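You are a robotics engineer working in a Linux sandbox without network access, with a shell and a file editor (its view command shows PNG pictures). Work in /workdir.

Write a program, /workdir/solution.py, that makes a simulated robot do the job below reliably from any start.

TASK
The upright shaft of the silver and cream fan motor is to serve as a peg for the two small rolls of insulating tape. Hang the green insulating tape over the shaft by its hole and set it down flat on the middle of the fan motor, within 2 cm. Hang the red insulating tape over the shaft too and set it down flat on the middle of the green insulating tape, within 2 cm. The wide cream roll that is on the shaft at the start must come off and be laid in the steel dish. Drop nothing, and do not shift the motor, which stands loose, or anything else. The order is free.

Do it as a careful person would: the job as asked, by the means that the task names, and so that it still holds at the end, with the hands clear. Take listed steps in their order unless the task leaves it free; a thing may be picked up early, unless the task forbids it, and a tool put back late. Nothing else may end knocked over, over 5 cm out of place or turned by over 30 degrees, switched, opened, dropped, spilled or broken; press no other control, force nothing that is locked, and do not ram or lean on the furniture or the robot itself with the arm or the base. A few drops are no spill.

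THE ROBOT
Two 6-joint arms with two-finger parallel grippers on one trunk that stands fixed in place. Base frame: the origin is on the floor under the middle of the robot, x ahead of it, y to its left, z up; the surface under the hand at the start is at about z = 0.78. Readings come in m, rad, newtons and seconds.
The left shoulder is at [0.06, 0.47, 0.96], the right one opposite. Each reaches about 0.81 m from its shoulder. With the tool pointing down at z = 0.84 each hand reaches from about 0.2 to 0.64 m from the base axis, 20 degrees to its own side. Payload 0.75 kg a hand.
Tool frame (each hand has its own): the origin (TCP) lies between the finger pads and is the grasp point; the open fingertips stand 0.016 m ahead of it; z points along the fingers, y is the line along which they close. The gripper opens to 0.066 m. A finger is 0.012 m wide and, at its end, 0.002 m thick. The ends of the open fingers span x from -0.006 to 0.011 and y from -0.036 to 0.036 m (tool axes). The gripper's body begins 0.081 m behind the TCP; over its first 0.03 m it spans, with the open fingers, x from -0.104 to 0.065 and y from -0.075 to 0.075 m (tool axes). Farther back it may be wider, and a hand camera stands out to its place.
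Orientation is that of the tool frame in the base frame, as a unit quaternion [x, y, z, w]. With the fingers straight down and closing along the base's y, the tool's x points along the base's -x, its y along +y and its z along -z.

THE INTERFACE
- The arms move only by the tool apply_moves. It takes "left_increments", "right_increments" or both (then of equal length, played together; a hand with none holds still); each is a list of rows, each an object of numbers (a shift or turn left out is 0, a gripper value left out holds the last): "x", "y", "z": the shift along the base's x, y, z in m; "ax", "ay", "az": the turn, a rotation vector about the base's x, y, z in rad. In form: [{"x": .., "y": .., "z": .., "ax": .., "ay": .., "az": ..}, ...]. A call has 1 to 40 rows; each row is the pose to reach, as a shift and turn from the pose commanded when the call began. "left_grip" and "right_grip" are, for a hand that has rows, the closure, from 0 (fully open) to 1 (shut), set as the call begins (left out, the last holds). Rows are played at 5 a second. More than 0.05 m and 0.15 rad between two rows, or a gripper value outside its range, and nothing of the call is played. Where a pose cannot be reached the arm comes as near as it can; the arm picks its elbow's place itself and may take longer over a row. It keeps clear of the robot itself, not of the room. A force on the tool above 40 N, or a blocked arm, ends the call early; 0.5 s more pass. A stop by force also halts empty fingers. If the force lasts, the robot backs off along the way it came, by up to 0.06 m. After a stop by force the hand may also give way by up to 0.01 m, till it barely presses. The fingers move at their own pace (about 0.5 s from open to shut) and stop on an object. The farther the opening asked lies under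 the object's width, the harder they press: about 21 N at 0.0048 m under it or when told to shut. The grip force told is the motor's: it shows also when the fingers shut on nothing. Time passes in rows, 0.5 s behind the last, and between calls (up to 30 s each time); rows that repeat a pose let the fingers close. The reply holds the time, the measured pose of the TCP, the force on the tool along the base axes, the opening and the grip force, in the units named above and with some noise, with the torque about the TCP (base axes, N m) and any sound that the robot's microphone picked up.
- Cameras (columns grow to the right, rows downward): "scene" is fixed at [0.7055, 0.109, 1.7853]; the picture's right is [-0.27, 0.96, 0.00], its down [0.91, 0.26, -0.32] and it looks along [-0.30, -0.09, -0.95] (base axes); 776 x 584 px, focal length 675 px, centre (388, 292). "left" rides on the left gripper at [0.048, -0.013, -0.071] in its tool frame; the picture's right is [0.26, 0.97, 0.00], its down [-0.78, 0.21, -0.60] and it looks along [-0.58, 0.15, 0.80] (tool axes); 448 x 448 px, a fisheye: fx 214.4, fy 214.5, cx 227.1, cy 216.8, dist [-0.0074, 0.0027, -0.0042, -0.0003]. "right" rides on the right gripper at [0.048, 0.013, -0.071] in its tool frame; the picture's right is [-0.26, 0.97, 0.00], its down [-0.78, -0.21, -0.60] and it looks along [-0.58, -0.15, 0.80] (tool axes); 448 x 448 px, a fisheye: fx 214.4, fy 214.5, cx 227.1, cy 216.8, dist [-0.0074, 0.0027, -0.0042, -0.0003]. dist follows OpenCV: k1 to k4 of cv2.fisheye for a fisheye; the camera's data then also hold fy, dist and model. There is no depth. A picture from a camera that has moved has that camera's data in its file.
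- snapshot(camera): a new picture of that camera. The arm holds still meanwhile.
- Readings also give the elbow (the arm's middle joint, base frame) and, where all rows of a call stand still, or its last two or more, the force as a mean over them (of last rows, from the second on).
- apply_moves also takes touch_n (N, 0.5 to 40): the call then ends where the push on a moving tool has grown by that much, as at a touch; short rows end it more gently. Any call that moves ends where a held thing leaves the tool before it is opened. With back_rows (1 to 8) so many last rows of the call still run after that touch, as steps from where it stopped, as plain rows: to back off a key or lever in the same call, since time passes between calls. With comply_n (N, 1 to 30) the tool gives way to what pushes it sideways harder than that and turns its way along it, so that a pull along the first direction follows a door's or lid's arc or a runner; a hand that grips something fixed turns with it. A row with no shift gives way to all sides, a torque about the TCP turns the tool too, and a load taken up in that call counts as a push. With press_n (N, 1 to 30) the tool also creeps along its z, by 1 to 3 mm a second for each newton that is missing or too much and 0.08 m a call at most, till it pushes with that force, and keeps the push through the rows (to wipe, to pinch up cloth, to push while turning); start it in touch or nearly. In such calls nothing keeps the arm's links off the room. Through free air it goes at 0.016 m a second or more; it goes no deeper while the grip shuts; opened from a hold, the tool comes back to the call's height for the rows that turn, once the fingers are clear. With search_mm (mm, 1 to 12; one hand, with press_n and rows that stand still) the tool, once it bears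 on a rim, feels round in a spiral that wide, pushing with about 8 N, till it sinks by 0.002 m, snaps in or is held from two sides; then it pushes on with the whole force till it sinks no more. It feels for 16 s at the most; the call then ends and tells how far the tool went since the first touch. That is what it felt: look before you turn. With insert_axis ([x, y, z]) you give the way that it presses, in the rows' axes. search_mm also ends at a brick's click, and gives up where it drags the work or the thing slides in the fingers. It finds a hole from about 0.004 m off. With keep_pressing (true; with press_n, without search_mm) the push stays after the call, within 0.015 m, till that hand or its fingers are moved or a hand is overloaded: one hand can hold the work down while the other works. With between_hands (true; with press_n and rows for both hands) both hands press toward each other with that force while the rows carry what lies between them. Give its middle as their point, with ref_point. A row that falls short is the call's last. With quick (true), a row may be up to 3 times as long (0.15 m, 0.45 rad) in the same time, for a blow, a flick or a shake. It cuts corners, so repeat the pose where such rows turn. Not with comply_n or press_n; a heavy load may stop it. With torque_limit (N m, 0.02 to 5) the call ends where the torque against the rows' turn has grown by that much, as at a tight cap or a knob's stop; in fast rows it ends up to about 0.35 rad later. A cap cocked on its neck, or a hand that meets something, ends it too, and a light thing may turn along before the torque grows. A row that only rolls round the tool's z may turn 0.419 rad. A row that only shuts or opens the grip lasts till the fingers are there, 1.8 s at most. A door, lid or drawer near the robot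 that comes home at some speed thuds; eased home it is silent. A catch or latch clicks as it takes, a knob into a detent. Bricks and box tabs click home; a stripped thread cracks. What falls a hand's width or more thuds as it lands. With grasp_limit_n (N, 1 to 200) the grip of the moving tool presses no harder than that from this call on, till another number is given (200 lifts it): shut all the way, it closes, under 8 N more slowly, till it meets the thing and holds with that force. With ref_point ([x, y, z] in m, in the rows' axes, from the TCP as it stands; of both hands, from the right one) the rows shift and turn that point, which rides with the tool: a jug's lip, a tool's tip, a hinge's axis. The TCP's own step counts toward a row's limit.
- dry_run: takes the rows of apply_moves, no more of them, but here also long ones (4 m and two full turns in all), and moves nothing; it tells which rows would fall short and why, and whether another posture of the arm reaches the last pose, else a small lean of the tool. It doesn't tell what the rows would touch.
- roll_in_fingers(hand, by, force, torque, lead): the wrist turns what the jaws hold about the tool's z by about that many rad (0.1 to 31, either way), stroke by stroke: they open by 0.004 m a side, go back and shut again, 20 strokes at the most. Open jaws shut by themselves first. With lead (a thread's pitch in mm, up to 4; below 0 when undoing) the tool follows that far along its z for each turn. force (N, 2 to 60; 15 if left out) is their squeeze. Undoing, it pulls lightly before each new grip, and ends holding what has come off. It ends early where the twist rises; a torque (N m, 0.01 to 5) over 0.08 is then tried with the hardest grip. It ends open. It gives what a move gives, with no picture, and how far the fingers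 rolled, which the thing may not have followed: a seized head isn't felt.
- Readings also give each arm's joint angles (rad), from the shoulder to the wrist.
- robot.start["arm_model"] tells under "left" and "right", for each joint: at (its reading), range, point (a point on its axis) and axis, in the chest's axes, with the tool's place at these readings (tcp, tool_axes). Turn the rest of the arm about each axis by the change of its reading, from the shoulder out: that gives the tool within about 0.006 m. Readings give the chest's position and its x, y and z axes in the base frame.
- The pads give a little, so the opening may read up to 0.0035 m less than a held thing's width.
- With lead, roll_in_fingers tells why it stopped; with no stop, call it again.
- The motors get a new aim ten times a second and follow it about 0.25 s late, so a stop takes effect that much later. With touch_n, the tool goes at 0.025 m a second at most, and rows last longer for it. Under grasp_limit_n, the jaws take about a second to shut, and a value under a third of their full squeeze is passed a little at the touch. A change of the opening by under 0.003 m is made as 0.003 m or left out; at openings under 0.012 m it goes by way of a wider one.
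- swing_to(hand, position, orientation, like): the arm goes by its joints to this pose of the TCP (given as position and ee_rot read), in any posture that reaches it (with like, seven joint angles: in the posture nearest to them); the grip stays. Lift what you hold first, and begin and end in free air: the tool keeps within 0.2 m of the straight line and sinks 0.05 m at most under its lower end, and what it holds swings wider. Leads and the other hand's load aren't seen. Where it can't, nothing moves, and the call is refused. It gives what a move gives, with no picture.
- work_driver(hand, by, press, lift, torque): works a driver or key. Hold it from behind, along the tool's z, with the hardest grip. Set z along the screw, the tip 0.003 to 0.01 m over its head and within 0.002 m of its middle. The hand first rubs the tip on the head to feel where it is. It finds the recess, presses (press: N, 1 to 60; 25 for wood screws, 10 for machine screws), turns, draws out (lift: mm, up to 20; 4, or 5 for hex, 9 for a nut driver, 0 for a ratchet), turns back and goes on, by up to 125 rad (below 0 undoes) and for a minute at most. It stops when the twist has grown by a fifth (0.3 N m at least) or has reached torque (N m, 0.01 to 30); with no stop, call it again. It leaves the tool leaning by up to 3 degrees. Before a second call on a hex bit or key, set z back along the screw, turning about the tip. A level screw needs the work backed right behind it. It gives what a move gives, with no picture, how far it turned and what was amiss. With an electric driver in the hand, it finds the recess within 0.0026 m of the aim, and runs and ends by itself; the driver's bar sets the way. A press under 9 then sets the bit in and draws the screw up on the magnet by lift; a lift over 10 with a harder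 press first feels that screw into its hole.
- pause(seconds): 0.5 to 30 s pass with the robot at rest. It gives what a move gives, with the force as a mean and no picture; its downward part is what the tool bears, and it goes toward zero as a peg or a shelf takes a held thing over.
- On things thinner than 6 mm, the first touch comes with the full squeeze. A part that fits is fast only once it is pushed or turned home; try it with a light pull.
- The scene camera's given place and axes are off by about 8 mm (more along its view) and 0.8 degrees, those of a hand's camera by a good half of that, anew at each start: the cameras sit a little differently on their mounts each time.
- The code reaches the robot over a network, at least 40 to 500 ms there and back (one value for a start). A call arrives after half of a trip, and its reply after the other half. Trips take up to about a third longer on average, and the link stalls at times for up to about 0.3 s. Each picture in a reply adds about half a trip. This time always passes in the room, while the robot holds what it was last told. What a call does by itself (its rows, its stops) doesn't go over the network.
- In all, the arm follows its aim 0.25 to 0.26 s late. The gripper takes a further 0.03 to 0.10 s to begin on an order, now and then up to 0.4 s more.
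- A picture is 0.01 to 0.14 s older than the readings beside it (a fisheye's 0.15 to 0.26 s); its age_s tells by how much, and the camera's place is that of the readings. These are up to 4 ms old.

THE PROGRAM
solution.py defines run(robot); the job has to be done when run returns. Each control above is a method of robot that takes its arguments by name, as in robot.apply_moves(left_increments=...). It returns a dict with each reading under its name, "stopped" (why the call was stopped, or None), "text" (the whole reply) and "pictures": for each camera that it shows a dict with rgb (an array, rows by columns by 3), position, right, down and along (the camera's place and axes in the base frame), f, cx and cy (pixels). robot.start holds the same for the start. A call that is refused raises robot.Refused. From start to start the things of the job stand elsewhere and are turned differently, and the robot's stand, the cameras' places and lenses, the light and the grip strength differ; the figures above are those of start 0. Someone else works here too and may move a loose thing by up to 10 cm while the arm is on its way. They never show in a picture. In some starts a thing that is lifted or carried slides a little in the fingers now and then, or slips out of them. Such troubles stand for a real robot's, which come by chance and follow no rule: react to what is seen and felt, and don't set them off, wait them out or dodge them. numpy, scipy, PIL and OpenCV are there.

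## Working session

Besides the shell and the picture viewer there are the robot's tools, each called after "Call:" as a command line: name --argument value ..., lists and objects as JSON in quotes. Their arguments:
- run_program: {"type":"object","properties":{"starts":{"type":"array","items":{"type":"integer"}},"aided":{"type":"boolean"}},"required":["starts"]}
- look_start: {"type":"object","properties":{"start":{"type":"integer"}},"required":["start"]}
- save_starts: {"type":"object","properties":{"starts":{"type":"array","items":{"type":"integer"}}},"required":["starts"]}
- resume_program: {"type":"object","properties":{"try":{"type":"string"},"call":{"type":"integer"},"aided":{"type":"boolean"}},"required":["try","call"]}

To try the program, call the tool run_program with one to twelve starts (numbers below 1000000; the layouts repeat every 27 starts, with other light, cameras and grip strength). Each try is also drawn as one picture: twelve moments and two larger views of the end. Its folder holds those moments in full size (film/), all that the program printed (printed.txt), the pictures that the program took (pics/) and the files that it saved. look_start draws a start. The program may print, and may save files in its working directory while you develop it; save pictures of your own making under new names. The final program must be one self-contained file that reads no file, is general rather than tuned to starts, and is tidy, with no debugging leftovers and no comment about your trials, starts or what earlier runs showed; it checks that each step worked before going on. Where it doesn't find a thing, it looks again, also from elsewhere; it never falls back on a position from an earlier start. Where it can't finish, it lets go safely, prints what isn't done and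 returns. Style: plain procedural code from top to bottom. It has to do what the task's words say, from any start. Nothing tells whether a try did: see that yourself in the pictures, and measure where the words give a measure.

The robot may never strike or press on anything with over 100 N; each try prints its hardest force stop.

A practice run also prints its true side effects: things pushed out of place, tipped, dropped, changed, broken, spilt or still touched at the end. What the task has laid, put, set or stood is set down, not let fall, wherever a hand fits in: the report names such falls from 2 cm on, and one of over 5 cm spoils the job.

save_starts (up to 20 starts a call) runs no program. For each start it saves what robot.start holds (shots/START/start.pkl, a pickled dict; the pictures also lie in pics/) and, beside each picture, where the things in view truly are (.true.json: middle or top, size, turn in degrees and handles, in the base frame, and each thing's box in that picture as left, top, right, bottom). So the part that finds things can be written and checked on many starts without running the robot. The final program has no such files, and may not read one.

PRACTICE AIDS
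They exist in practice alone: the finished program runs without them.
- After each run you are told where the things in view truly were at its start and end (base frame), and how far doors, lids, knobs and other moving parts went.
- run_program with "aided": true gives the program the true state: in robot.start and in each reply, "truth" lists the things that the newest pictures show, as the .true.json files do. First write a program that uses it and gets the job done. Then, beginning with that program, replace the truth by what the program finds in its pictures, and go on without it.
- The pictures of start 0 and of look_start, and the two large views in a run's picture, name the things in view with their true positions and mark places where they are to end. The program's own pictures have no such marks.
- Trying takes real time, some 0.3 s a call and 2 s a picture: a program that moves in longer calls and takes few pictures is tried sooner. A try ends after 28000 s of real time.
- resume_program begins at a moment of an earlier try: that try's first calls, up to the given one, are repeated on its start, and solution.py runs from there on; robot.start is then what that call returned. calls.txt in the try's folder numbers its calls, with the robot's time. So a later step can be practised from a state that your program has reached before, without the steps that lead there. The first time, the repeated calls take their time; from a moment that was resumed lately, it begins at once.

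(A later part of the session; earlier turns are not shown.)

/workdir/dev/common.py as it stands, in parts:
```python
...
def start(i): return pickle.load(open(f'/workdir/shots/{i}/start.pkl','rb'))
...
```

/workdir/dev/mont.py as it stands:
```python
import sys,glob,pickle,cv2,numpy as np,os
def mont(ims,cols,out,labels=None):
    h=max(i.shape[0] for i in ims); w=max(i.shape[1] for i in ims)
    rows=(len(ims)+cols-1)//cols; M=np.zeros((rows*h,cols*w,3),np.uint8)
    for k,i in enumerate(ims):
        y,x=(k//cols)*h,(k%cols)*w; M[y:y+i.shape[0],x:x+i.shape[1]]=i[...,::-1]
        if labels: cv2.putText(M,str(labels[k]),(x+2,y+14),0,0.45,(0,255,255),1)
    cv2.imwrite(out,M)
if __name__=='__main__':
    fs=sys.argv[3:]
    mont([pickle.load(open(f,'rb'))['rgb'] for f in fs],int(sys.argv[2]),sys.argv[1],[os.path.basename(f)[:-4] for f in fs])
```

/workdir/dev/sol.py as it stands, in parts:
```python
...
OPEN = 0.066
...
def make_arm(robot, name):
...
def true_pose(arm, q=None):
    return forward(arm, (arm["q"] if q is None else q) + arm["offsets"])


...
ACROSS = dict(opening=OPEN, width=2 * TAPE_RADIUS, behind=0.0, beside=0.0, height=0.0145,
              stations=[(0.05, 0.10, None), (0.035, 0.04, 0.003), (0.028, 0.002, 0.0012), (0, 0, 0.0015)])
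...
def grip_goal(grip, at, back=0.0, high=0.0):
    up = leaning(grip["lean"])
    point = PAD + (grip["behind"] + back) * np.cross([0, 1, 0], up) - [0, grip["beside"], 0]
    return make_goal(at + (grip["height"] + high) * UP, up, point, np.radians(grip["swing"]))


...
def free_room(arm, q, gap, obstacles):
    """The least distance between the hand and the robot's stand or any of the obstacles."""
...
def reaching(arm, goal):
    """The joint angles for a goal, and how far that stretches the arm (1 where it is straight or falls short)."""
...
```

```bash
cd /workdir; cat dev/p4_task.py; cat dev/wrap.py; cat dev/show.py; cat dev/common.py; cat /tmp/t.py
```

```text
def sight(arm, shape, at, reach=0.008, others=()):
    """Look at what the hand holds, and for a shape that rests near at. Returns the shape as found, or None."""
    view = look(arm)
    if arm["holds"]:
        others = [see_held(arm, view), *others]
    rise = 0.04 if arm["last_look"] is None else reach / 6 + 0.004
    return find(view, shape, at, LEVEL, others, reach, rise, 3 * rise)


def see_held(arm, view):
    guess = in_room(arm, arm["holds"])
    thing = find(view, guess["shape"], guess["at"], guess["axes"], reach=0.012, rise=0.01, lean=0.2)
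    if not thing:
        raise Trouble(f"the {guess['shape']['name']} is not seen in the fingers")
    arm["holds"] = in_tool(arm, thing)
    return thing


def search(arm, shape, at, goals):
    """Look for a shape from one goal after the other, until it is found."""
    for goal in goals:
        move(arm, goal, 0.1, 0.006)
        thing = sight(arm, shape, at, 0.08)
        if thing:
            return learn_offsets(arm, thing, at[2])
    raise Trouble(f"the {arm['name']} hand does not find the {shape['name']}")


def track(arm, thing, z):
    """Look again at a thing that has been found before."""
    again = sight(arm, thing["shape"], thing["at"])
    if not again:
        raise Trouble(f"the {thing['shape']['name']} is no longer where it was")
    return learn_offsets(arm, again, z)


# ---------------------------------------------------------------- choosing a grip
# A grip says how far the fingers open, how thick the thing is between them, and where the pads go: so far behind
# and beside its middle, and so high over its underside. On the way there the hand stops and looks at stations
# (farther behind, higher, how exactly).
ACROSS = dict(opening=OPEN, width=2 * TAPE_RADIUS, behind=0.0, beside=0.0, height=0.0145,
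              stations=[(0.05, 0.10, None), (0.035, 0.04, 0.003), (0.028, 0.002, 0.0012), (0, 0, 0.0015)])
BY_WALL = dict(opening=0.036, width=ROLL_RADIUS - ROLL_HOLE, behind=0.007, beside=0.049, height=0.02,
               stations=[(0.07, 0.12, None), (0.025, 0.065, 0.003), (0.005, 0.025, 0.002), (0, 0, 0.0015)])
TRAVEL_Z, CARRY_Z = 1.02, 0.985
STAND_FRONT, STAND_TOP = 0.225, 0.925
ARM_LENGTH = 0.606


def grip_goal(grip, at, back=0.0, high=0.0):
    up = leaning(grip["lean"])
    point = PAD + (grip["behind"] + back) * np.cross([0, 1, 0], up) - [0, grip["beside"], 0]
    return make_goal(at + (grip["height"] + high) * UP, up, point, np.radians(grip["swing"]))


def hand_balls(gap):
    """Balls (x, y, z, radius in the tool frame) that cover the fingers, the cameras and the wrist."""
    half = [(0.004, gap / 2 + 0.002, 0.01, 0.006), (0, gap / 2 + 0.009, -0.015, 0.014), (0, gap / 2 + 0.017, -0.045, 0.024),
            (0.012, 0.058, -0.094, 0.023), (-0.012, 0.058, -0.094, 0.023),
            (0.05, 0.013, -0.08, 0.025), (-0.08, 0, -0.1, 0.035),
            (0, 0, -0.11, 0.045), (0, 0, -0.16, 0.04), (0, 0, -0.2, 0.04)]
    return np.vstack([half, np.multiply(half, [1, -1, 1, 1])])


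def free_room(arm, q, gap, obstacles):
    """The least distance between the hand and the robot's stand or any of the obstacles."""
    place, axes = true_pose(arm, q)
    balls = hand_balls(gap)
    centres = place + balls[:, :3] @ axes.T
    beyond = [(centres[:, 0] - STAND_FRONT, centres[:, 2] - STAND_TOP)]
    for thing in obstacles:
        local = centres - thing["at"]
        beyond += [(np.hypot(local[:, 0], local[:, 1]) - outer, local[:, 2] - top) for _, outer, _, top in thing["shape"]["solids"]]
    return np.min(np.linalg.norm(np.maximum(beyond, 0), axis=1) - balls[:, 3])


def reaching(arm, goal):
    """The joint angles for a goal, and how far that stretches the arm (1 where it is straight or falls short)."""
    way = goal["at"] - arm["shoulder"]
    q = np.array([np.arctan2(way[1], way[0]) * arm["joint_axes"][0, 2], 0.0, 1.6, 0.0, 0.9, 0.0])
    for part in (dict(goal, at=flat(goal["at"]) + TRAVEL_Z * UP), goal):
        q = joints_for(arm, part, q, 20)
    place, axes = true_pose(arm, q)
    stretch = np.linalg.norm(place + axes @ arm["wrist"] - arm["shoulder"]) / ARM_LENGTH
    return q, stretch if np.linalg.norm(goal_miss(arm, goal, q)) < 0.015 else 1.0


def choose_grip(arms, grips, at, seat, obstacles):
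    """The plainest arm, lean and swing that reach the thing and its seat, and leave the hand enough room."""
    best = (0, None, None)
    for arm in sorted(arms, key=lambda arm: apart(at, arm["shoulder"])):
        leaned = []
        for grip in (dict(grip, lean=lean, swing=0) for grip in grips for lean in (32, 36, 40, 44, 48, 52)):
            stretch = max(reaching(arm, grip_goal(grip, flat(place) + CARRY_Z * UP))[1] for place in (at, seat))
            if stretch < 0.99:
                leaned.append((abs(grip["lean"] - 37) + 400 * max(0, stretch - 0.93), grip))
        leaned = [grip for _, grip in sorted(leaned, key=lambda pair: pair[0])[:3]]
        for grip in (dict(grip, swing=swing) for swing in (0, 35, -35, 50, -50, 70, -70, 90, -90, 105, -105) for grip in leaned):
            room = np.inf
            for back, high, _ in grip["stations"][::-1]:
                if room > best[0]:
                    q, stretch = reaching(arm, grip_goal(grip, at, back, high))
                    room = min(room, free_room(arm, q, grip["opening"], obstacles)) if stretch < 0.99 else -1
            if room > 0.012:
                return arm, grip
            if room > best[0]:
                best = (room, arm, grip)
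    if not best[1]:
        raise Trouble("no hand can take it where it lies")
    return best[1:]


# ---------------------------------------------------------------- taking and placing

def rise(arm, z):
    by = z - where_now(arm, dict(point=PAD))["at"][2]
    if by > 0.005:
        shift(arm, by * UP)


def park(arm):
    rise(arm, TRAVEL_Z - 0.02)
    swing_to(arm, joints_for(arm, park_goal(arm), np.array([0, -0.5, 2.3, 0, 0.1, 0]), 30))


def take(arm, grip, shape, at):
    """Close in on a thing, looking at each station, and grip it."""
    first = grip_goal(grip, at, *grip["stations"][0][:2])
    over = dict(first, at=flat(first["at"]) + TRAVEL_Z * UP)
    move(arm, dict(over, swing=0.0), 0.15)
    if grip["swing"]:
        move(arm, over)
    set_gap(arm, grip["opening"])
    thing = search(arm, shape, at, [first, grip_goal(grip, at, 0.13, TRAVEL_Z - at[2])])
    for back, high, within in grip["stations"][1:]:
        move(arm, grip_goal(grip, thing["at"], back, high), 0.04 + high, within)
        thing = track(arm, thing, at[2])
    set_gap(arm, 0)
    if abs(arm["gap"] - grip["width"]) > 0.005:
        raise Trouble(f"the fingers did not close properly on the {shape['name']}")
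    arm["holds"] = in_tool(arm, thing)
    see_held(arm, look(arm))


def held_goal(arm, at, swing=0.0):
    """The goal that puts the underside of the held thing level at this place."""
    return make_goal(at, arm["holds"]["axes"][:, 2], arm["holds"]["at"], swing)


def lift(arm):
    """Raise the held thing straight up until it clears the shaft."""
    start = where_now(arm, dict(point=arm["holds"]["at"]))
    for z in (start["at"][2] + 0.04, CARRY_Z):
        move(arm, held_goal(arm, flat(start["at"]) + z * UP, start["swing"]), 0.07, 0.006)
        see_held(arm, look(arm))
    if abs(start["swing"]) > 0.2:
        move(arm, held_goal(arm, flat(start["at"]) + CARRY_Z * UP))


def lower_onto(arm, shape, at, seat, views, stations):
    """Carry the held thing over a base and lower it to its seat there, looking at each station."""
    ahead = unit(flat(at - arm["shoulder"]))
    base = search(arm, shape, at, [held_goal(arm, flat(at) - back * ahead + left * np.cross(UP, ahead) + CARRY_Z * UP)
                                   for back, left in views])
    for back, left, high in stations:
        ahead, side = heading(arm)
        place = base["at"] - back * ahead + left * side + (seat + high) * UP
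        move(arm, held_goal(arm, place), 0.06, 0.001 + 0.02 * high if high > 0 else None)
        base = track(arm, base, at[2])
    return base


def run(robot):
    arms = [make_arm(robot, "left"), make_arm(robot, "right")]
    for arm in arms:
        park(arm)
        find_camera_mount(arm)
    scene = make_view(robot.snapshot(camera="scene")["pictures"]["scene"])
    things = {}
    for shape, z in ((MOTOR, MOTOR_Z), (ROLL, MOTOR_Z), (DISH, DISH_Z), (GREEN, TABLE_Z), (RED, TABLE_Z)):
        thing = find(scene, shape, np.array([0.45, 0, z]), reach=0.45, rise=0.03, lean=0.02)
        ray = thing["at"] - scene["eye"]
        things[shape["name"]] = dict(thing, at=scene["eye"] + ray * (z - scene["eye"][2]) / ray[2])
    motor, roll, dish, green, red = things.values()
    arm, grip = choose_grip(arms, [BY_WALL], roll["at"], dish["at"] + DISH_FLOOR * UP, [green, red, dish])
    take(arm, grip, ROLL, roll["at"])
    lift(arm)
    lower_onto(arm, DISH, dish["at"], DISH_FLOOR, [(0.08, -0.08), (0.02, -0.05)], 
               [(0.05, -0.04, 0.1), (0.02, -0.015, 0.055), (0, -0.002, 0.035), (0, -0.002, 0.008), (0, -0.002, -0.002)])
    set_gap(arm, arm["gap"] + 0.007)
    arm["holds"] = None
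    shift(arm, 0.06 * UP, 0.05)
    park(arm)
    base = MOTOR
    for tape, seat, others in ((green, HUB_SEAT, [red]), (red, HUB_SEAT + TAPE_HEIGHT, [])):
        arm, grip = choose_grip(arms, [ACROSS], tape["at"], motor["at"] + seat * UP, [motor, dish] + others)
        take(arm, grip, tape["shape"], tape["at"])
        lift(arm)
        found = lower_onto(arm, base, motor["at"], seat, [(0.04, 0), (0.09, -0.06)], 
                           [(0, 0, high) for high in (0.125 - seat, 0.085 - seat, 0.035, 0.012, 0.004, -0.003)])
        set_gap(arm, OPEN)
        arm["holds"] = None
        look(arm)
        shift(arm, -0.035 * heading(arm)[0] + 0.004 * UP, 0.04)
        shift(arm, -0.02 * heading(arm)[0] + 0.04 * UP)
        placed = sight(arm, tape["shape"], found["at"] + seat * UP, 0.015, [found])
        sight(arm, base, found["at"], 0.008, [placed])
        base = stacked(base, tape["shape"], seat)
        park(arm)
    robot.snapshot(camera="scene")


# ---- development logging
import pickle as _pk, traceback as _tb, time as _time
_log = open("log.txt", "w"); _rec = []; _st = {"t": 0, "pic": -1, "n": 0, "calls": 0}
np.set_printoptions(precision=1, suppress=True, linewidth=220)
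def _say(*a): print("%4d %6.1f" % (_st["calls"], _st["t"]), *a, file=_log, flush=True)
def _fs(f): return "none" if not f else "m%.2f at %s tilt %s sd %s" % (f["match"], f["at"] * 1000, np.degrees(f["axes"][:2, 2]), f["spread"][:5] * [1e3, 1e3, 1e3, 57, 57])
def _store(view, shape, f, others, args):
    v = {k: (x if k not in ("image", "blurred") else None) for k, x in view.items()}
    _rec.append(dict(n=_st["n"], pic=_st["pic"], view=v, name=shape.get("name", "fingers"), fit=f, others=list(others), args=args)); _st["n"] += 1
_find, _move, _learn, _set_gap, _mount, _run, _follow = find, move, learn_offsets, set_gap, find_camera_mount, run, follow
def find(view, shape, at, axes=LEVEL, others=(), *a, **k):
    f = _find(view, shape, at, axes, others, *a, **k)
    _say("  #%d find" % _st["n"], shape["name"], _fs(f), "d", "" if not f else (f["at"] - at) * 1000, "tool", "" if not f or "tool" not in view else (f["at"] - view["tool"][0]) @ view["tool"][1] * 1000)
    _store(view, shape, f, others, (at, axes, a, k)); return f
def follow(arm, path, *a, **k):
    _st["follows"] = _st.get("follows", 0) + 1; q0 = arm["q"]
    try: return _follow(arm, path, *a, **k)
    finally: _jl.append((arm["name"], q0, np.array(path), arm["command"], arm["q"]))
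_jl = []
def move(arm, goal, *a, **k):
    _st["follows"] = 0
    try: return _move(arm, goal, *a, **k)
    finally:
        m = goal_miss(arm, goal, arm["q"])
        _say("move", arm["name"][0], goal["at"] * 1000, "miss", m[:3] * 1000, np.degrees(m[3:5] * 5), "n", _st["follows"], "q", np.round(arm["q"], 2).tolist())
def learn_offsets(arm, thing, z):
    r = _learn(arm, thing, z); _say("     offsets", np.degrees(arm["offsets"]), "->", r["at"] * 1000, np.degrees(r["axes"][:2, 2])); return r
def set_gap(arm, gap, *a, **k):
    r = _set_gap(arm, gap, *a, **k); _say("gap", round(gap, 4), "->", arm["gap"]); return r
def find_camera_mount(arm):
    r = _mount(arm); _say("mount", r, (arm["mount"][0] - arm["told_mount"][0]) * 1000, np.degrees(turn_of(arm["mount"][1] @ arm["told_mount"][1].T))); return r
_seen = set()
def _changed(truth):
    new = [(o["name"][:7], tuple(o["centre"]), o.get("tilt")) for o in truth if "centre" in o and any(w in o["name"] for w in ("tape", "ceiling", "parts dish"))]
    out = [n for n in new if n not in _seen]; _seen.update(new); return out
_choose = choose_grip
def choose_grip(*a, **k):
    t0 = _time.process_time(); r = _choose(*a, **k); _say("GRIP", r[0]["name"], {k: r[1][k] for k in ("lean", "swing", "beside")}, "cpu %.1f" % (_time.process_time() - t0)); return r
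class _Robot:
    def __init__(s, r): s.r = r; s.start = r.start; s.Refused = r.Refused
    def __getattr__(s, name):
        def call(**k):
            r = getattr(s.r, name)(**k); _st["calls"] += 1; _st["t"] = r.get("t", _st["t"])
            if name == "snapshot":
                _st["pic"] += 1
                c = _changed(r.get("truth") or [])
                if c: _say("  truth", c)
            if r.get("stopped"): _say("STOPPED", r["stopped"])
            if r.get("sound") or "sound" in r.get("text", ""): _say("SOUND", [l for l in r["text"].split("\n") if "sound" in l])
            return r
        return call
def run(robot):
    t0 = _time.process_time()
    try: _run(_Robot(robot))
    except Exception: _say(_tb.format_exc()); print("EXC", _tb.format_exc()[-200:])
    finally: _say("cpu", _time.process_time() - t0); _pk.dump((_rec, _jl), open("rec.pkl", "wb"))
"""show.py run out cols ids... : overlays of recorded fits"""
import glob,sys,pickle,cv2,numpy as np
sys.path.insert(0,'/workdir/dev')
import sol
from mont import mont
def load(run): return pickle.load(open(f'/workdir/runs/{run}/rec.pkl','rb'))[0]
def rgb(run,pic): return cv2.imread(sorted(f for f in glob.glob(f'/workdir/runs/{run}/pics/*.png') if '/000_' not in f)[pic])[...,::-1].copy()
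def view(run,r):
    v=dict(r['view']); v['rgb']=rgb(run,r['pic']); v['image']=cv2.GaussianBlur(v['rgb'].astype(np.float32),(0,0),0.7); v['blurred']=cv2.GaussianBlur(v['image'],(0,0),2); return v
def draw(v,fits,others=(),size=150,out=450,at=None):
    f0=[f for f in fits if f]
    c=sol.project(v,(f0[0]['at']+f0[0]['axes'][:,2]*(0.02 if 'motor' in f0[0]['shape']['name'] else 0.015)) if at is None else at); s=out/(2*size)
    o=np.clip(c-size,0,np.array(v['rgb'].shape[1::-1])-2*size).astype(int)
    im=cv2.resize(v['rgb'][o[1]:o[1]+2*size,o[0]:o[0]+2*size],(out,out),interpolation=cv2.INTER_CUBIC)
    for f in f0:
        P,uv,n,K=sol.edges_in_view(v,f['shape'],f['at'],f['axes'],others)
        if not len(P): continue
        sh,st=sol.nearest_edges(v,uv,n,K,2)
        for u,g in zip(uv,(st>8)&(np.abs(sh)<1)): cv2.circle(im,tuple(np.round(((u-o+0.5)*s-0.5)*16).astype(int).tolist()),16,(0,255,255) if g else (255,0,255),-1,cv2.LINE_AA,4)
    return im
if __name__=='__main__':
    run=sys.argv[1]; R=load(run); ids=list(map(int,sys.argv[4:]))
    mont([draw(view(run,R[i]),[R[i]['fit']],R[i]['others'],at=None if R[i]['fit'] else R[i]['args'][0]) for i in ids],int(sys.argv[3]),sys.argv[2],['%d %s %.2f'%(i,R[i]['name'],R[i]['fit']['match'] if R[i]['fit'] else 0) for i in ids])
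import numpy as np, cv2, json, pickle
from scipy.spatial.transform import Rotation as Rot
def axes(p): return np.array([p['right'],p['down'],p['along']],float).T
def proj_cam(p,X):
    X=np.asarray(X,float)
    if p.get('model')=='fisheye':
        r=np.hypot(X[...,0],X[...,1]); th=np.arctan2(r,X[...,2]); k=p['dist']; t2=th*th
        d=th*(1+t2*(k[0]+t2*(k[1]+t2*(k[2]+t2*k[3]))))/np.maximum(r,1e-12)
        return np.stack([p['cx']+p['f']*d*X[...,0],p['cy']+p['fy']*d*X[...,1]],-1)
    return np.stack([p['cx']+p['f']*X[...,0]/X[...,2],p['cy']+p['f']*X[...,1]/X[...,2]],-1)
def proj(p,X): return proj_cam(p,(np.asarray(X,float)-p['position'])@axes(p))
def ray_cam(p,uv):
    uv=np.asarray(uv,float)
    x=(uv[...,0]-p['cx'])/p['f']; y=(uv[...,1]-p['cy'])/p.get('fy',p['f'])
    if p.get('model')=='fisheye':
        d=np.hypot(x,y); th=d.copy(); k=p['dist']
        for _ in range(6):
            t2=th*th; th=d/(1+t2*(k[0]+t2*(k[1]+t2*(k[2]+t2*k[3]))))
        s=np.sin(th)/np.maximum(d,1e-12)
        return np.stack([x*s,y*s,np.cos(th)],-1)
    v=np.stack([x,y,np.ones_like(x)],-1); return v/np.linalg.norm(v,axis=-1,keepdims=True)
def ray(p,uv): return ray_cam(p,uv)@axes(p).T
def onz(p,uv,z):
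    d=ray(p,uv); return p['position']+d*((z-p['position'][2])/d[...,2])[...,None]
def start(i): return pickle.load(open(f'/workdir/shots/{i}/start.pkl','rb'))
def truth(i,c='scene'): return json.load(open(f'/workdir/shots/{i}/pics/000_{c}.true.json'))['things']
import sys,time; sys.path.insert(0,'/workdir/dev')
import common, sol
from sol import *
np.set_printoptions(precision=3,suppress=True,linewidth=200)
for i in range(27):
    class R: start=common.start(i)
    arms=[make_arm(R,'left'),make_arm(R,'right')]
    T=common.truth(i); g=lambda n:[np.array(o['centre']) for o in T if o['name']==n]
    tapes=sorted(g('insulating tape'),key=lambda p:p[0])
    motor=dict(shape=MOTOR,at=flat(g('ceiling fan motor')[0])+MOTOR_Z*UP); dish=dict(shape=DISH,at=flat([np.array(o.get('centre',o.get('top'))) for o in T if 'dish' in o['name']][0])+DISH_Z*UP)
    tp=[dict(shape=GREEN,at=flat(t)+TABLE_Z*UP) for t in tapes]
    t0=time.time(); out=[]
    def ch(*a):
        try:
            arm,grip=choose_grip(arms,*a)
            room=min(free_room(arm,reaching(arm,grip_goal(grip,a[1],*s[:2]))[0],grip['opening'],a[3]) for s in grip['stations'])
            return (arm['name'][0],grip['lean'],grip['swing'],round(room*1000))
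        except Trouble as e: return 'NONE'
    out.append(ch([BY_WALL],motor['at'],dish['at']+DISH_FLOOR*UP,tp+[dish]))
    for k,t in enumerate(tp): out.append((t['at'][:2].round(3).tolist(),ch([ACROSS],t['at'],motor['at']+0.01*UP,[motor,dish]+[o for o in tp if o is not t])))
    print(i,motor['at'][:2],out,'%.1f'%(time.time()-t0),flush=True)
```

View /workdir/start0/pics/000_scene.png

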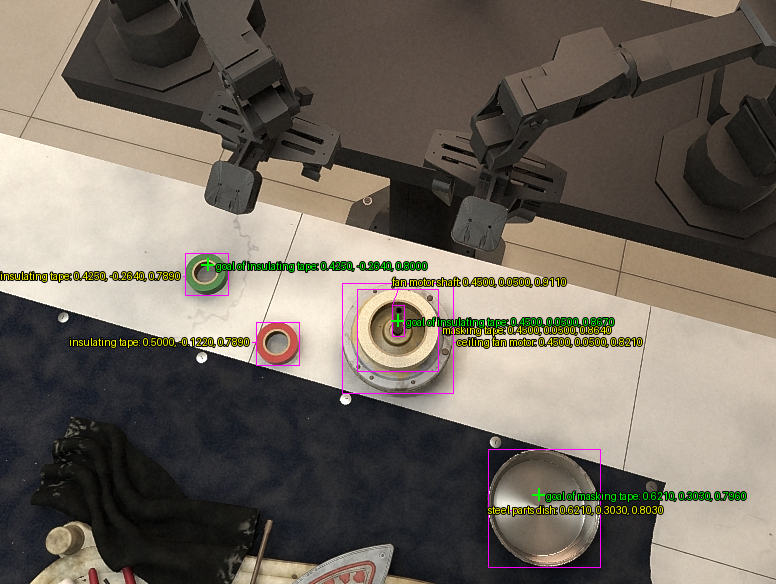

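```bash
cd /workdir; cut -c1-230 runs/010_start0/log.txt | grep -v offsets | tail -90; python /tmp/t.py
```

```text
  64  121.1 move r [436.5  22.3 985. ] miss [ 1.2 -1.1 -2.5] [0.1 0.3] n 1 q [0.92, 0.53, 1.14, -0.05, 0.77, -0.07]
  65  121.1   truth [('insulat', (0.452, 0.017, 0.988), 3)]
  65  121.1   #31 find green tape m0.74 at [439.1  21.4 981.3] tilt [-1.7 -1.8] sd [0.2 0.2 0.1 0.4 0.4] d [ 0.7  0.7 -1.4] tool [15.9 -0.4 17.9]
  65  121.1   #32 find fan motor m0.95 at [436.5  54.8 854.2] tilt [-0.4 -0.2] sd [0.2 0.3 0.6 0.4 0.3] d [-24.3   0.6   2.2] tool [ 73.6  22.3 133.8]
  66  125.3 move r [434.8  54.2 977. ] miss [-1.8  0.3 -1.2] [ 0.2 -0.4] n 1 q [0.95, 0.67, 0.9, -0.04, 0.91, -0.07]
  67  125.3   truth [('insulat', (0.449, 0.05, 0.984), 1)]
  67  125.3   #33 find green tape m0.74 at [433.8  54.5 975.6] tilt [ 0.2 -0.3] sd [0.2 0.2 0.1 0.2 0.3] d [ 0.1  0.1 -0.1] tool [15.8 -0.4 18.1]
  67  125.3   #34 find fan motor m0.90 at [434.8  53.5 852.2] tilt [-0.1  0.1] sd [0.2 0.3 0.9 0.4 0.3] d [ 0.  -0.7  0.2] tool [ 86.8  -2.9 118.9]
  70  130.5 move r [434.8  53.8 937. ] miss [-0.5 -0.  -0.7] [0.2 0.3] n 3 q [0.95, 0.69, 1.0, -0.05, 0.81, -0.07]
  71  130.5   truth [('insulat', (0.45, 0.049, 0.945), 1)]
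  71  130.5   #35 find green tape m0.76 at [434.8  53.5 936.6] tilt [0.3 0.3] sd [0.2 0.2 0.1 0.3 0.3] d [-0.1 -0.1  0.1] tool [15.8 -0.4 17.9]
  71  130.5   #36 find fan motor m0.90 at [435.   54.1 853.4] tilt [-0.   0.1] sd [0.2 0.2 0.5 0.4 0.3] d [0.3 0.3 1.3] tool [62.5 -0.4 86.9]
  72  133.6 move r [435.1  54.3 896.2] miss [ 0.9 -0.5 -0. ] [-0.1  0.5] n 1 q [0.95, 0.72, 1.08, -0.06, 0.7, -0.07]
  73  133.6   truth [('insulat', (0.451, 0.049, 0.906), 1)]
  73  133.6   #37 find green tape m0.69 at [436.2  53.7 895.9] tilt [0.1 0.2] sd [0.2 0.2 0.1 0.3 0.2] d [-0.2  0.1  0. ] tool [15.8 -0.2 17.9]
  73  133.6   #38 find fan motor m0.84 at [435.8  54.8 852.2] tilt [-0.1 -0. ] sd [0.1 0.2 0.3 0.3 0.2] d [0.7 0.6 0.1] tool [40.1  1.  54.3]
  80  143.4 move r [435.6  54.8 873. ] miss [0.5 0.1 0.8] [-0.1  0.1] n 7 q [0.95, 0.74, 1.11, -0.05, 0.63, -0.08]
  81  143.4   truth [('insulat', (0.451, 0.05, 0.885), 1)]
  81  143.4   #39 find green tape m0.65 at [436.6  55.2 874.7] tilt [-0.2  0.3] sd [0.2 0.2 0.1 0.3 0.4] d [-0.  -0.1  0. ] tool [15.9 -0.3 17.8]
  81  143.4   #40 find fan motor m0.78 at [436.1  55.4 853.3] tilt [0.1 0.4] sd [0.1 0.1 0.2 0.3 0.2] d [0.5 0.6 1.2] tool [28.2  0.4 35.3]
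  88  152.8 move r [436.8  56.2 865.3] miss [-0.1  0.4 -0.6] [-0.  -0.2] n 7 q [0.95, 0.75, 1.12, -0.05, 0.61, -0.07]
  89  152.8   truth [('insulat', (0.451, 0.051, 0.876), 1)]
  89  152.8   #41 find green tape m0.64 at [437.6  56.2 864.9] tilt [-0.1 -0.2] sd [0.2 0.2 0.1 0.3 0.3] d [ 0.1 -0.   0. ] tool [15.9 -0.3 17.8]
  89  152.8   #42 find fan motor m0.77 at [436.8  55.5 851.6] tilt [-0.1 -0. ] sd [0.2 0.2 0.2 0.2 0.2] d [-0.  -0.7 -0.6] tool [24.4 -0.1 28. ]
  90  155.1 move r [436.6  55.4 857.9] miss [1.7 1.4 4.6] [-0.4 -0.3] n 1 q [0.95, 0.76, 1.12, -0.06, 0.6, -0.07]
  91  155.1   truth [('insulat', (0.453, 0.051, 0.873), 1)]
  91  155.1   #43 find green tape m0.64 at [439.1  56.8 862.1] tilt [-0.4 -0.3] sd [0.2 0.2 0.1 0.3 0.3] d [-0.  0. -0.] tool [15.9 -0.3 17.8]
  91  155.1   #44 find fan motor m0.79 at [436.6  55.7 851.7] tilt [0.1 0.1] sd [0.2 0.2 0.2 0.2 0.2] d [ 0.1  0.3 -0.3] tool [23.8  1.1 24.9]
  92  157.7 gap 0.066 -> 0.066
  93  157.7   truth [('insulat', (0.453, 0.051, 0.872), 0)]
  94  160.2 move r [420.5  31.3 881.2] miss [-1.4  0.1 -4.1] [0.3 0.1] n 1 q [0.95, 0.63, 1.35, -0.06, 0.5, -0.06]
  95  161.8 move r [407.4  15.3 917.1] miss [-0.6  0.3  0. ] [0.1 0.1] n 1 q [0.96, 0.52, 1.41, -0.06, 0.56, -0.06]
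  96  161.8   #45 find green tape m0.90 at [439.4  57.6 861.2] tilt [-0.  -0.3] sd [0.4 0.4 0.3 0.4 0.4] d [2.6 1.7 0.2] tool [-7.4 -1.2 83.2]
  97  161.8   #46 find fan motor m0.76 at [436.8  56.1 851.6] tilt [0.3 0.3] sd [0.2 0.2 0.3 0.3 0.2] d [ 0.   0.3 -0.4] tool [ 0.2  0.1 89.6]
  98  165.4 move r [ 407.5   15.2 1000. ] miss [0.2 0.3 2. ] [-0.2 -0.1] n 1 q [0.95, 0.45, 1.24, -0.06, 0.8, -0.07]
  99  167.8 GRIP right {'lean': 40, 'swing': 0, 'beside': 0.0} cpu 0.2
 100  171.8 move r [ 511.7 -120.  1020. ] miss [-2.9  4.3  1. ] [ 0.1 -0.8] n 1 q [0.66, 0.13, 1.68, -0.02, 0.58, -0.12]
 101  173.4 gap 0.066 -> 0.066
 102  175.8 move r [ 511.7 -120.   894.5] miss [1.5 0.4 0.6] [-0.  -0.2] n 1 q [0.66, 0.31, 1.88, -0.05, 0.21, -0.08]
 103  175.8   #47 find red tape m0.85 at [ 490.4 -115.3  776.8] tilt [-0.3  0.5] sd [0.4 0.4 0.5 0.6 0.7] d [-21.3   4.7  -3.2] tool [ 53.8  17.3 119.5]
 104  180.0 move r [ 491.4 -113.7  834.4] miss [-1.2 -1.1  1.6] [-0.1  0.2] n 1 q [0.7, 0.44, 1.93, -0.15, 0.04, 0.01]
 105  180.0   #48 find red tape m0.88 at [ 495.7 -117.2  780.3] tilt [-0.3 -0. ] sd [0.3 0.3 0.2 0.3 0.3] d [ 4.3 -3.5  0.3] tool [10.9 -4.6 73.3]
 106  182.6 move r [ 495.  -117.5  796.5] miss [ 0.6  0.3 -1.2] [-0.   0.2] n 1 q [0.69, 0.56, 1.89, -0.07, -0.04, -0.08]
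 107  182.6   #49 find red tape m0.89 at [ 491.5 -113.3  780.7] tilt [ 0.2 -0.7] sd [0.3 0.2 0.1 0.2 0.2] d [-3.5  4.3  0.7] tool [-7.3  6.2 35.5]
 109  186.2 move r [ 490.7 -113.8  794.5] miss [ 0.3  0.7 -0.5] [ 0.2 -0.1] n 2 q [0.69, 0.62, 1.77, -0.01, 0.02, -0.12]
 110  186.2   truth [('insulat', (0.5, -0.118, 0.789), 0)]
 110  186.2   #50 find red tape m0.80 at [ 493.5 -115.1  780.2] tilt [0.2 0.3] sd [0.2 0.1 0.1 0.2 0.2] d [ 2.8 -1.3  0.2] tool [12.6 -2.7 18. ]
 111  188.5 gap 0 -> 0.06
 112  188.5   truth [('insulat', (0.499, -0.116, 0.79), 0)]
 112  188.5   #51 find red tape m0.78 at [ 493.  -110.7  780.7] tilt [-0.  -0.1] sd [0.2 0.2 0.1 0.3 0.2] d [-1.9  2.9  0.9] tool [13.1 -0.2 17.3]
 113  190.9 move r [ 493.  -110.7  820.7] miss [-4.2  2.1 -1.4] [0.5 0.1] n 1 q [0.7, 0.53, 1.76, -0.01, 0.11, -0.12]
 114  190.9   truth [('insulat', (0.499, -0.117, 0.828), 0)]
 114  190.9   #52 find red tape m0.82 at [ 489.7 -109.3  819.6] tilt [0.7 0.1] sd [0.2 0.1 0.1 0.3 0.2] d [-0.1 -0.4  0.1] tool [13.2 -0.4 17.1]
 115  195.2 move r [ 493.  -110.7  985. ] miss [ 2.3 -3.7 -0.1] [-0.8  0.3] n 1 q [0.7, 0.28, 1.56, -0.09, 0.54, -0.05]
 116  195.2   truth [('insulat', (0.507, -0.123, 0.992), 1)]
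 116  195.2   #53 find red tape m0.80 at [ 494.3 -115.6  985. ] tilt [-0.5  0.4] sd [0.2 0.1 0.1 0.2 0.2] d [-1.6 -1.1 -0.1] tool [14.7 -0.3 15.9]
 117  198.6 move r [436.5  22.3 985. ] miss [-0.4  0.  -1. ] [-0.1  0.3] n 1 q [0.92, 0.49, 1.23, -0.07, 0.67, -0.08]
 118  198.6   truth [('insulat', (0.452, 0.016, 0.992), 1)]
 118  198.6   #54 find red tape m0.81 at [437.   22.5 983.8] tilt [0.  0.1] sd [0.2 0.2 0.1 0.2 0.2] d [ 0.4  0.2 -0.1] tool [14.5 -0.5 16.2]
 118  198.6   #55 find fan motor with green tape m0.67 at [436.   59.1 853.9] tilt [1.9 0.5] sd [0.2 0.3 0.4 0.3 0.3] d [-24.8   5.    1.9] tool [ 77.5  23.3 133.3]
 119  204.5 move r [446.7  58.1 977.4] miss [-0.5 -0.3  1.3] [-0.1 -0.1] n 1 q [0.95, 0.63, 1.0, -0.03, 0.78, -0.1]
 120  204.5   truth [('insulat', (0.455, 0.053, 0.988), 1)]
 120  204.5   #56 find red tape m0.75 at [447.4  58.1 978.2] tilt [-0.1 -0.2] sd [0.1 0.2 0.1 0.2 0.2] d [ 0.3  0.2 -0.1] tool [14.3 -0.6 16.6]
 120  204.5   #57 find fan motor with green tape m0.60 at [446.7  57.4 852.2] tilt [0.5 0.7] sd [0.2 0.3 0.5 0.3 0.3] d [-0.  -0.7 -0.2] tool [ 97.5   0.4 111.1]
 121  207.8 move r [445.6  62.3 937.3] miss [ 0.   1.  -0.4] [-0.2 -0.3] n 1 q [0.95, 0.66, 1.08, -0.04, 0.67, -0.09]
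 122  207.8   truth [('insulat', (0.455, 0.054, 0.947), 1)]
 122  207.8   #58 find red tape m0.76 at [446.2  63.3 936.5] tilt [-0.2 -0.2] sd [0.1 0.2 0.1 0.2 0.2] d [-0.  -0.1  0. ] tool [14.4 -0.6 16.5]
 122  207.8   #59 find fan motor with green tape m0.67 at [445.1  62.  852.4] tilt [0.2 0.1] sd [0.2 0.2 0.3 0.3 0.2] d [-0.5 -0.3  0.1] tool [70.9  0.2 78.8]
 123  210.3 move r [445.3  62.5 915.1] miss [-1.   0.5 -1.3] [-0.   0.1] n 1 q [0.95, 0.68, 1.13, -0.05, 0.62, -0.08]
 124  210.3   truth [('insulat', (0.454, 0.053, 0.924), 1)]
 124  210.3   #60 find red tape m0.67 at [445.2  62.8 913.1] tilt [-0.1  0.3] sd [0.2 0.2 0.1 0.2 0.2] d [-0.1  0.   0. ] tool [14.4 -0.6 16.4]
 124  210.3   #61 find fan motor with green tape m0.60 at [444.7  62.3 851.5] tilt [-0.1  0.1] sd [0.2 0.2 0.2 0.2 0.2] d [-0.6 -0.3 -0.5] tool [55.   0.1 62.7]
 126  213.9 move r [444.4  62.5 891.9] miss [-0.6  0.8  0.5] [ 0.  -0.1] n 2 q [0.95, 0.7, 1.16, -0.04, 0.56, -0.08]
 127  213.9   truth [('insulat', (0.454, 0.053, 0.902), 1)]
 127  213.9   #62 find red tape m0.67 at [443.8  63.  892.4] tilt [0.1 0.2] sd [0.2 0.2 0.1 0.2 0.3] d [-0.6 -0.4  0.2] tool [14.8 -0.3 15.9]
 127  213.9   #63 find fan motor with green tape none d  tool 
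 127  213.9 Traceback (most recent call last):
  File "solution.py", line 817, in run
    try: _run(_Robot(robot))
         ~~~~^^^^^^^^^^^^^^^
  File "solution.py", line 750, in run
    found = lower_onto(arm, base, motor["at"], seat, [(0.04, 0), (0.09, -0.06)],
                       [(0, 0, high) for high in (0.125 - seat, 0.085 - seat, 0.035, 0.012, 0.004, -0.003)])
  File "solution.py", line 720, in lower_onto
    base = track(arm, base, at[2])
  File "solution.py", line 584, in track
    raise Trouble(f"the {thing['shape']['name']} is no longer where it was")
<run_path>.Trouble: the fan motor with green tape is no longer where it was

 127  213.9 cpu 52.871300436
0 [0.45 0.05] [('l', 36, 0, 143), ([0.425, -0.264], ('r', 40, 0, 30)), ([0.5, -0.122], ('r', 40, 0, 19))] 0.8
1 [0.45 0.05] [('l', 36, 0, 143), ([0.309, -0.15], ('r', 40, 70, 19)), ([0.504, -0.106], ('r', 40, 0, 34))] 1.2
2 [0.45 0.05] [('l', 36, 0, 117), ([0.312, -0.182], ('r', 40, 70, 14)), ([0.498, -0.158], ('r', 40, 0, 42))] 1.3
3 [0.45 0.05] [('l', 36, 0, 143), ([0.368, -0.218], ('r', 40, 35, 18)), ([0.471, -0.124], ('r', 36, 0, 16))] 1.0
4 [0.4  0.05] [('l', 36, 0, 97), ([0.365, -0.246], ('r', 36, 35, 15)), ([0.453, -0.088], ('r', 36, 0, 18))] 1.0
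5 [0.5  0.05] [('l', 36, 0, 147), ([0.426, -0.237], ('r', 44, 0, 23)), ([0.543, -0.088], ('r', 48, 0, 18))] 1.0
6 [0.45 0.1 ] [('l', 36, 0, 136), ([0.328, -0.064], ('r', 48, 50, 22)), ([0.495, -0.043], ('r', 48, 0, 30))] 1.4
7 [0.45 0.1 ] [('l', 36, 0, 136), ([0.347, -0.116], ('r', 44, 35, 12)), ([0.497, -0.082], ('r', 48, 0, 13))] 1.3
8 [0.45 0.05] [('l', 36, 0, 96), ([0.375, -0.136], ('r', 40, 0, 12)), ([0.485, -0.079], ('r', 40, 35, 19))] 0.9
9 [0.45 0.05] [('l', 36, 0, 143), ([0.341, -0.175], ('r', 40, 50, 15)), ([0.505, -0.095], ('r', 40, 0, 23))] 1.3
10 [0.45 0.  ] [('l', 36, 0, 119), ([0.384, -0.31], ('r', 32, 0, 12)), ([0.486, -0.134], ('r', 40, 0, 12))] 1.5
11 [0.45 0.05] [('l', 36, 0, 143), ([0.375, -0.148], ('r', 36, 0, 15)), ([0.489, -0.091], ('r', 36, 0, 15))] 0.9
12 [0.4  0.05] [('l', 36, 0, 97), ([0.265, -0.228], 'NONE'), ([0.422, -0.159], ('r', 36, 0, 25))] 2.4
13 [0.45 0.1 ] [('l', 36, 0, 104), ([0.326, -0.185], ('r', 48, 70, 21)), ([0.503, -0.067], ('r', 48, 0, 37))] 1.5
14 [0.4 0. ] [('l', 36, 0, 100), ([0.328, -0.287], ('r', 36, 90, 31)), ([0.445, -0.18], ('r', 36, 0, 17))] 1.5
15 [0.5  0.05] [('l', 36, 0, 87), ([0.382, -0.186], ('r', 48, 35, 30)), ([0.556, -0.123], ('r', 48, 0, 16))] 1.2
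16 [0.5  0.05] [('l', 36, 0, 128), ([0.373, -0.159], ('r', 48, 35, 26)), ([0.547, -0.127], ('r', 48, 0, 21))] 1.3
17 [0.45 0.  ] [('l', 36, 0, 146), ([0.388, -0.159], ('r', 36, 0, 27)), ([0.496, -0.14], ('r', 36, 0, 14))] 1.3
18 [0.45 0.1 ] [('l', 36, 0, 130), ([0.385, -0.147], ('r', 48, 35, 39)), ([0.491, -0.079], ('r', 44, 35, 16))] 1.4
19 [0.45 0.  ] [('l', 36, 0, 144), ([0.395, -0.232], ('r', 36, 0, 25)), ([0.489, -0.147], ('r', 36, 0, 14))] 0.8
20 [0.5 0.1] [('l', 36, 0, 147), ([0.445, -0.117], ('r', 52, 0, 41)), ([0.535, -0.061], ('r', 48, 70, 13))] 1.7
21 [0.45 0.1 ] [('l', 36, 0, 136), ([0.383, -0.186], ('r', 48, 35, 31)), ([0.488, -0.051], ('r', 44, 35, 14))] 1.3
22 [0.45 0.1 ] [('l', 36, 0, 136), ([0.362, -0.125], ('r', 48, 35, 22)), ([0.472, -0.103], ('r', 48, 35, 13))] 1.4
23 [0.5 0. ] [('l', 36, 0, 125), ([0.399, -0.232], ('r', 36, 0, 28)), ([0.529, -0.206], ('r', 36, 0, 16))] 1.3
24 [0.4  0.05] [('l', 36, 0, 97), ([0.377, -0.273], ('r', 36, 35, 23)), ([0.423, -0.163], ('r', 36, 0, 16))] 1.0
25 [0.5 0.1] [('l', 36, 0, 133), ([0.441, -0.127], ('r', 52, 0, 36)), ([0.542, -0.047], ('r', 52, 50, 12))] 1.4
26 [0.5  0.05] [('l', 36, 0, 157), ([0.388, -0.161], ('r', 48, 35, 39)), ([0.551, -0.099], ('r', 44, 0, 14))] 1.3
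```

```bash
cd /workdir; cat > /tmp/t12.py <<'E'
import sys,time; sys.path.insert(0,'/workdir/dev')
import common, sol
from sol import *
np.set_printoptions(precision=3,suppress=True,linewidth=200)
class R: start=common.start(12)
arm=make_arm(R,'right'); print(arm['limits'].T, arm['shoulder'], arm['wrist'])
at=np.array([0.265,-0.228,0.78])
for lean in (32,36,44,52):
  for swing in (50,70,90,105,120,-50,-70):
    g=dict(ACROSS,lean=lean,swing=swing); o=[]
    for s in g['stations'][::-1]:
        goal=grip_goal(g,at,*s[:2]); q,st=reaching(arm,goal)
        o.append((round(st,2),round(free_room(arm,q,OPEN,[])*1000)))
    q,st=reaching(arm,grip_goal(g,at)); p,r=true_pose(arm,q)
    print(lean,swing,[(float(a),b) for a,b in o],q,'head',round(np.degrees(np.arctan2(r[1,2],r[0,2]))))
E
python /tmp/t12.py
```

```text
[[-2.954 -1.715  0.135 -2.954 -1.733 -2.954]
 [ 2.954  1.122  3.007  2.954  2.099  2.954]] [ 0.06 -0.47  0.96] [-0.   0.  -0.2]
32 50 [(0.4, -24), (0.36, -24), (0.35, -24), (0.37, -14)] [ 0.607  0.182  2.524  1.437  0.424 -2.227] head 85
32 70 [(0.44, -24), (0.41, -24), (0.41, -24), (0.42, -14)] [ 0.548  0.233  2.429  1.131  0.583 -2.231] head 102
32 90 [(0.49, -15), (0.48, -7), (0.48, -6), (0.49, 1)] [ 0.527  0.299  2.303  0.879  0.757 -2.296] head 120
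32 105 [(0.54, -5), (0.54, 12), (0.54, 15), (0.56, 23)] [ 0.539  0.355  2.192  0.714  0.895 -2.378] head 136
32 120 [(0.59, -8), (0.6, 17), (0.61, 38), (0.63, 49)] [ 0.574  0.415  2.077  0.563  1.03  -2.485] head 153
32 -50 [(0.4, -45), (0.36, -45), (0.35, -34), (0.37, -14)] [ 1.129  0.182  2.524 -1.438  0.424  2.226] head 14
32 -70 [(0.44, -45), (0.41, -45), (0.41, -34), (0.42, -14)] [ 1.188  0.232  2.43  -1.131  0.582  2.23 ] head -2
36 50 [(0.38, -24), (0.34, -24), (0.33, -24), (0.35, -14)] [ 0.575  0.196  2.561  1.658  0.473 -2.452] head 84
36 70 [(0.43, -24), (0.39, -24), (0.39, -24), (0.4, -14)] [ 0.509  0.247  2.459  1.282  0.614 -2.382] head 100
36 90 [(0.49, -15), (0.47, -9), (0.46, -8), (0.48, -3)] [ 0.486  0.316  2.32   0.979  0.785 -2.388] head 118
36 105 [(0.54, -1), (0.53, 11), (0.53, 14), (0.55, 20)] [ 0.5    0.377  2.197  0.786  0.927 -2.437] head 134
36 120 [(0.59, 1), (0.6, 25), (0.61, 39), (0.63, 48)] [ 0.54   0.442  2.066  0.616  1.073 -2.52 ] head 151
36 -50 [(0.38, -45), (0.34, -45), (0.33, -38), (0.35, -14)] [ 1.16   0.196  2.562 -1.658  0.473  2.45 ] head 16
36 -70 [(0.43, -45), (0.39, -45), (0.39, -38), (0.4, -14)] [ 1.227  0.247  2.459 -1.283  0.614  2.38 ] head 0
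44 50 [(0.35, -24), (0.3, -33), (0.29, -34), (0.3, -24)] [ 0.516  0.249  2.63   1.981  0.628 -2.793] head 81
44 70 [(0.4, -24), (0.36, -24), (0.35, -24), (0.35, -14)] [ 0.436  0.295  2.515  1.543  0.714 -2.654] head 96
44 90 [(0.47, -16), (0.45, -12), (0.44, -13), (0.44, -10)] [ 0.408  0.362  2.355  1.161  0.858 -2.567] head 114
44 105 [(0.53, -1), (0.52, 9), (0.52, 11), (0.53, 15)] [ 0.426  0.427  2.208  0.92   0.999 -2.553] head 130
44 120 [(0.6, 13), (0.61, 33), (0.61, 37), (0.62, 45)] [ 0.475  0.5    2.048  0.714  1.157 -2.587] head 147
44 -50 [(0.35, -45), (0.3, -45), (0.29, -45), (0.3, -24)] [ 1.219  0.249  2.631 -1.982  0.628  2.791] head 19
44 -70 [(0.4, -45), (0.36, -45), (0.35, -45), (0.35, -25)] [ 1.3    0.294  2.516 -1.543  0.714  2.652] head 4
52 50 [(0.32, -35), (1.0, -40), (0.26, -43), (0.25, -25)] [ 0.464  0.34   2.686  2.174  0.838 -2.954] head 78
52 70 [(0.38, -24), (0.34, -24), (0.32, -24), (0.31, -20)] [ 0.37   0.368  2.563  1.736  0.854 -2.878] head 92
52 90 [(0.46, -18), (0.43, -17), (0.42, -18), (0.41, -18)] [ 0.338  0.425  2.386  1.313  0.951 -2.732] head 110
52 105 [(0.53, -2), (0.51, 6), (0.51, 7), (0.5, 9)] [ 0.359  0.488  2.219  1.037  1.08  -2.664] head 126
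52 120 [(0.61, 12), (0.61, 30), (0.61, 35), (0.61, 42)] [ 0.416  0.565  2.033  0.802  1.243 -2.65 ] head 144
52 -50 [(0.32, -45), (1.0, -45), (0.26, -45), (0.25, -25)] [ 1.272  0.34   2.687 -2.175  0.838  2.954] head 22
52 -70 [(0.38, -45), (0.34, -45), (0.32, -45), (0.31, -25)] [ 1.366  0.368  2.563 -1.736  0.854  2.877] head 7
```

Call:
look_start --start 12

```text
t: 0.0
left_position: [0.2747, 0.0954, 1.0659]
left_ee_rot: [0.0, 1.0, 0.006, -0.003]
left_wrist_force: [-0.1, 0.7, 0.7]
left_moment: [0.03, 0.02, -0.02]
left_finger_gap: 0.0659
left_gripper_force: 0.0
left_joint angles: [1.051, 0.265, 0.0, 1.201, 0.0, 1.689, 1.051]
left_elbow: [0.128, 0.352, 1.2339]
right_position: [0.3227, -0.1462, 1.0418]
right_ee_rot: [-0.001, 1.0, -0.003, -0.003]
right_wrist_force: [-0.7, -0.8, -0.2]
right_moment: [0.0, 0.01, 0.01]
right_finger_gap: 0.0659
right_gripper_force: 0.0
right_joint angles: [0.888, 0.202, 0.0, 1.368, 0.002, 1.58, 0.887]
right_elbow: [0.135, -0.3779, 1.242]
chest position: [0.0, -0.0, 0.9601]
chest axes: [[1.0, 0.0, 0.0], [0.0, 1.0, 0.0], [0.0, 0.0, 1.0]]
pictures: runs/013_start12/pics/000_scene.png, runs/013_start12/pics/000_right.png, runs/013_start12/pics/000_left.png
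```

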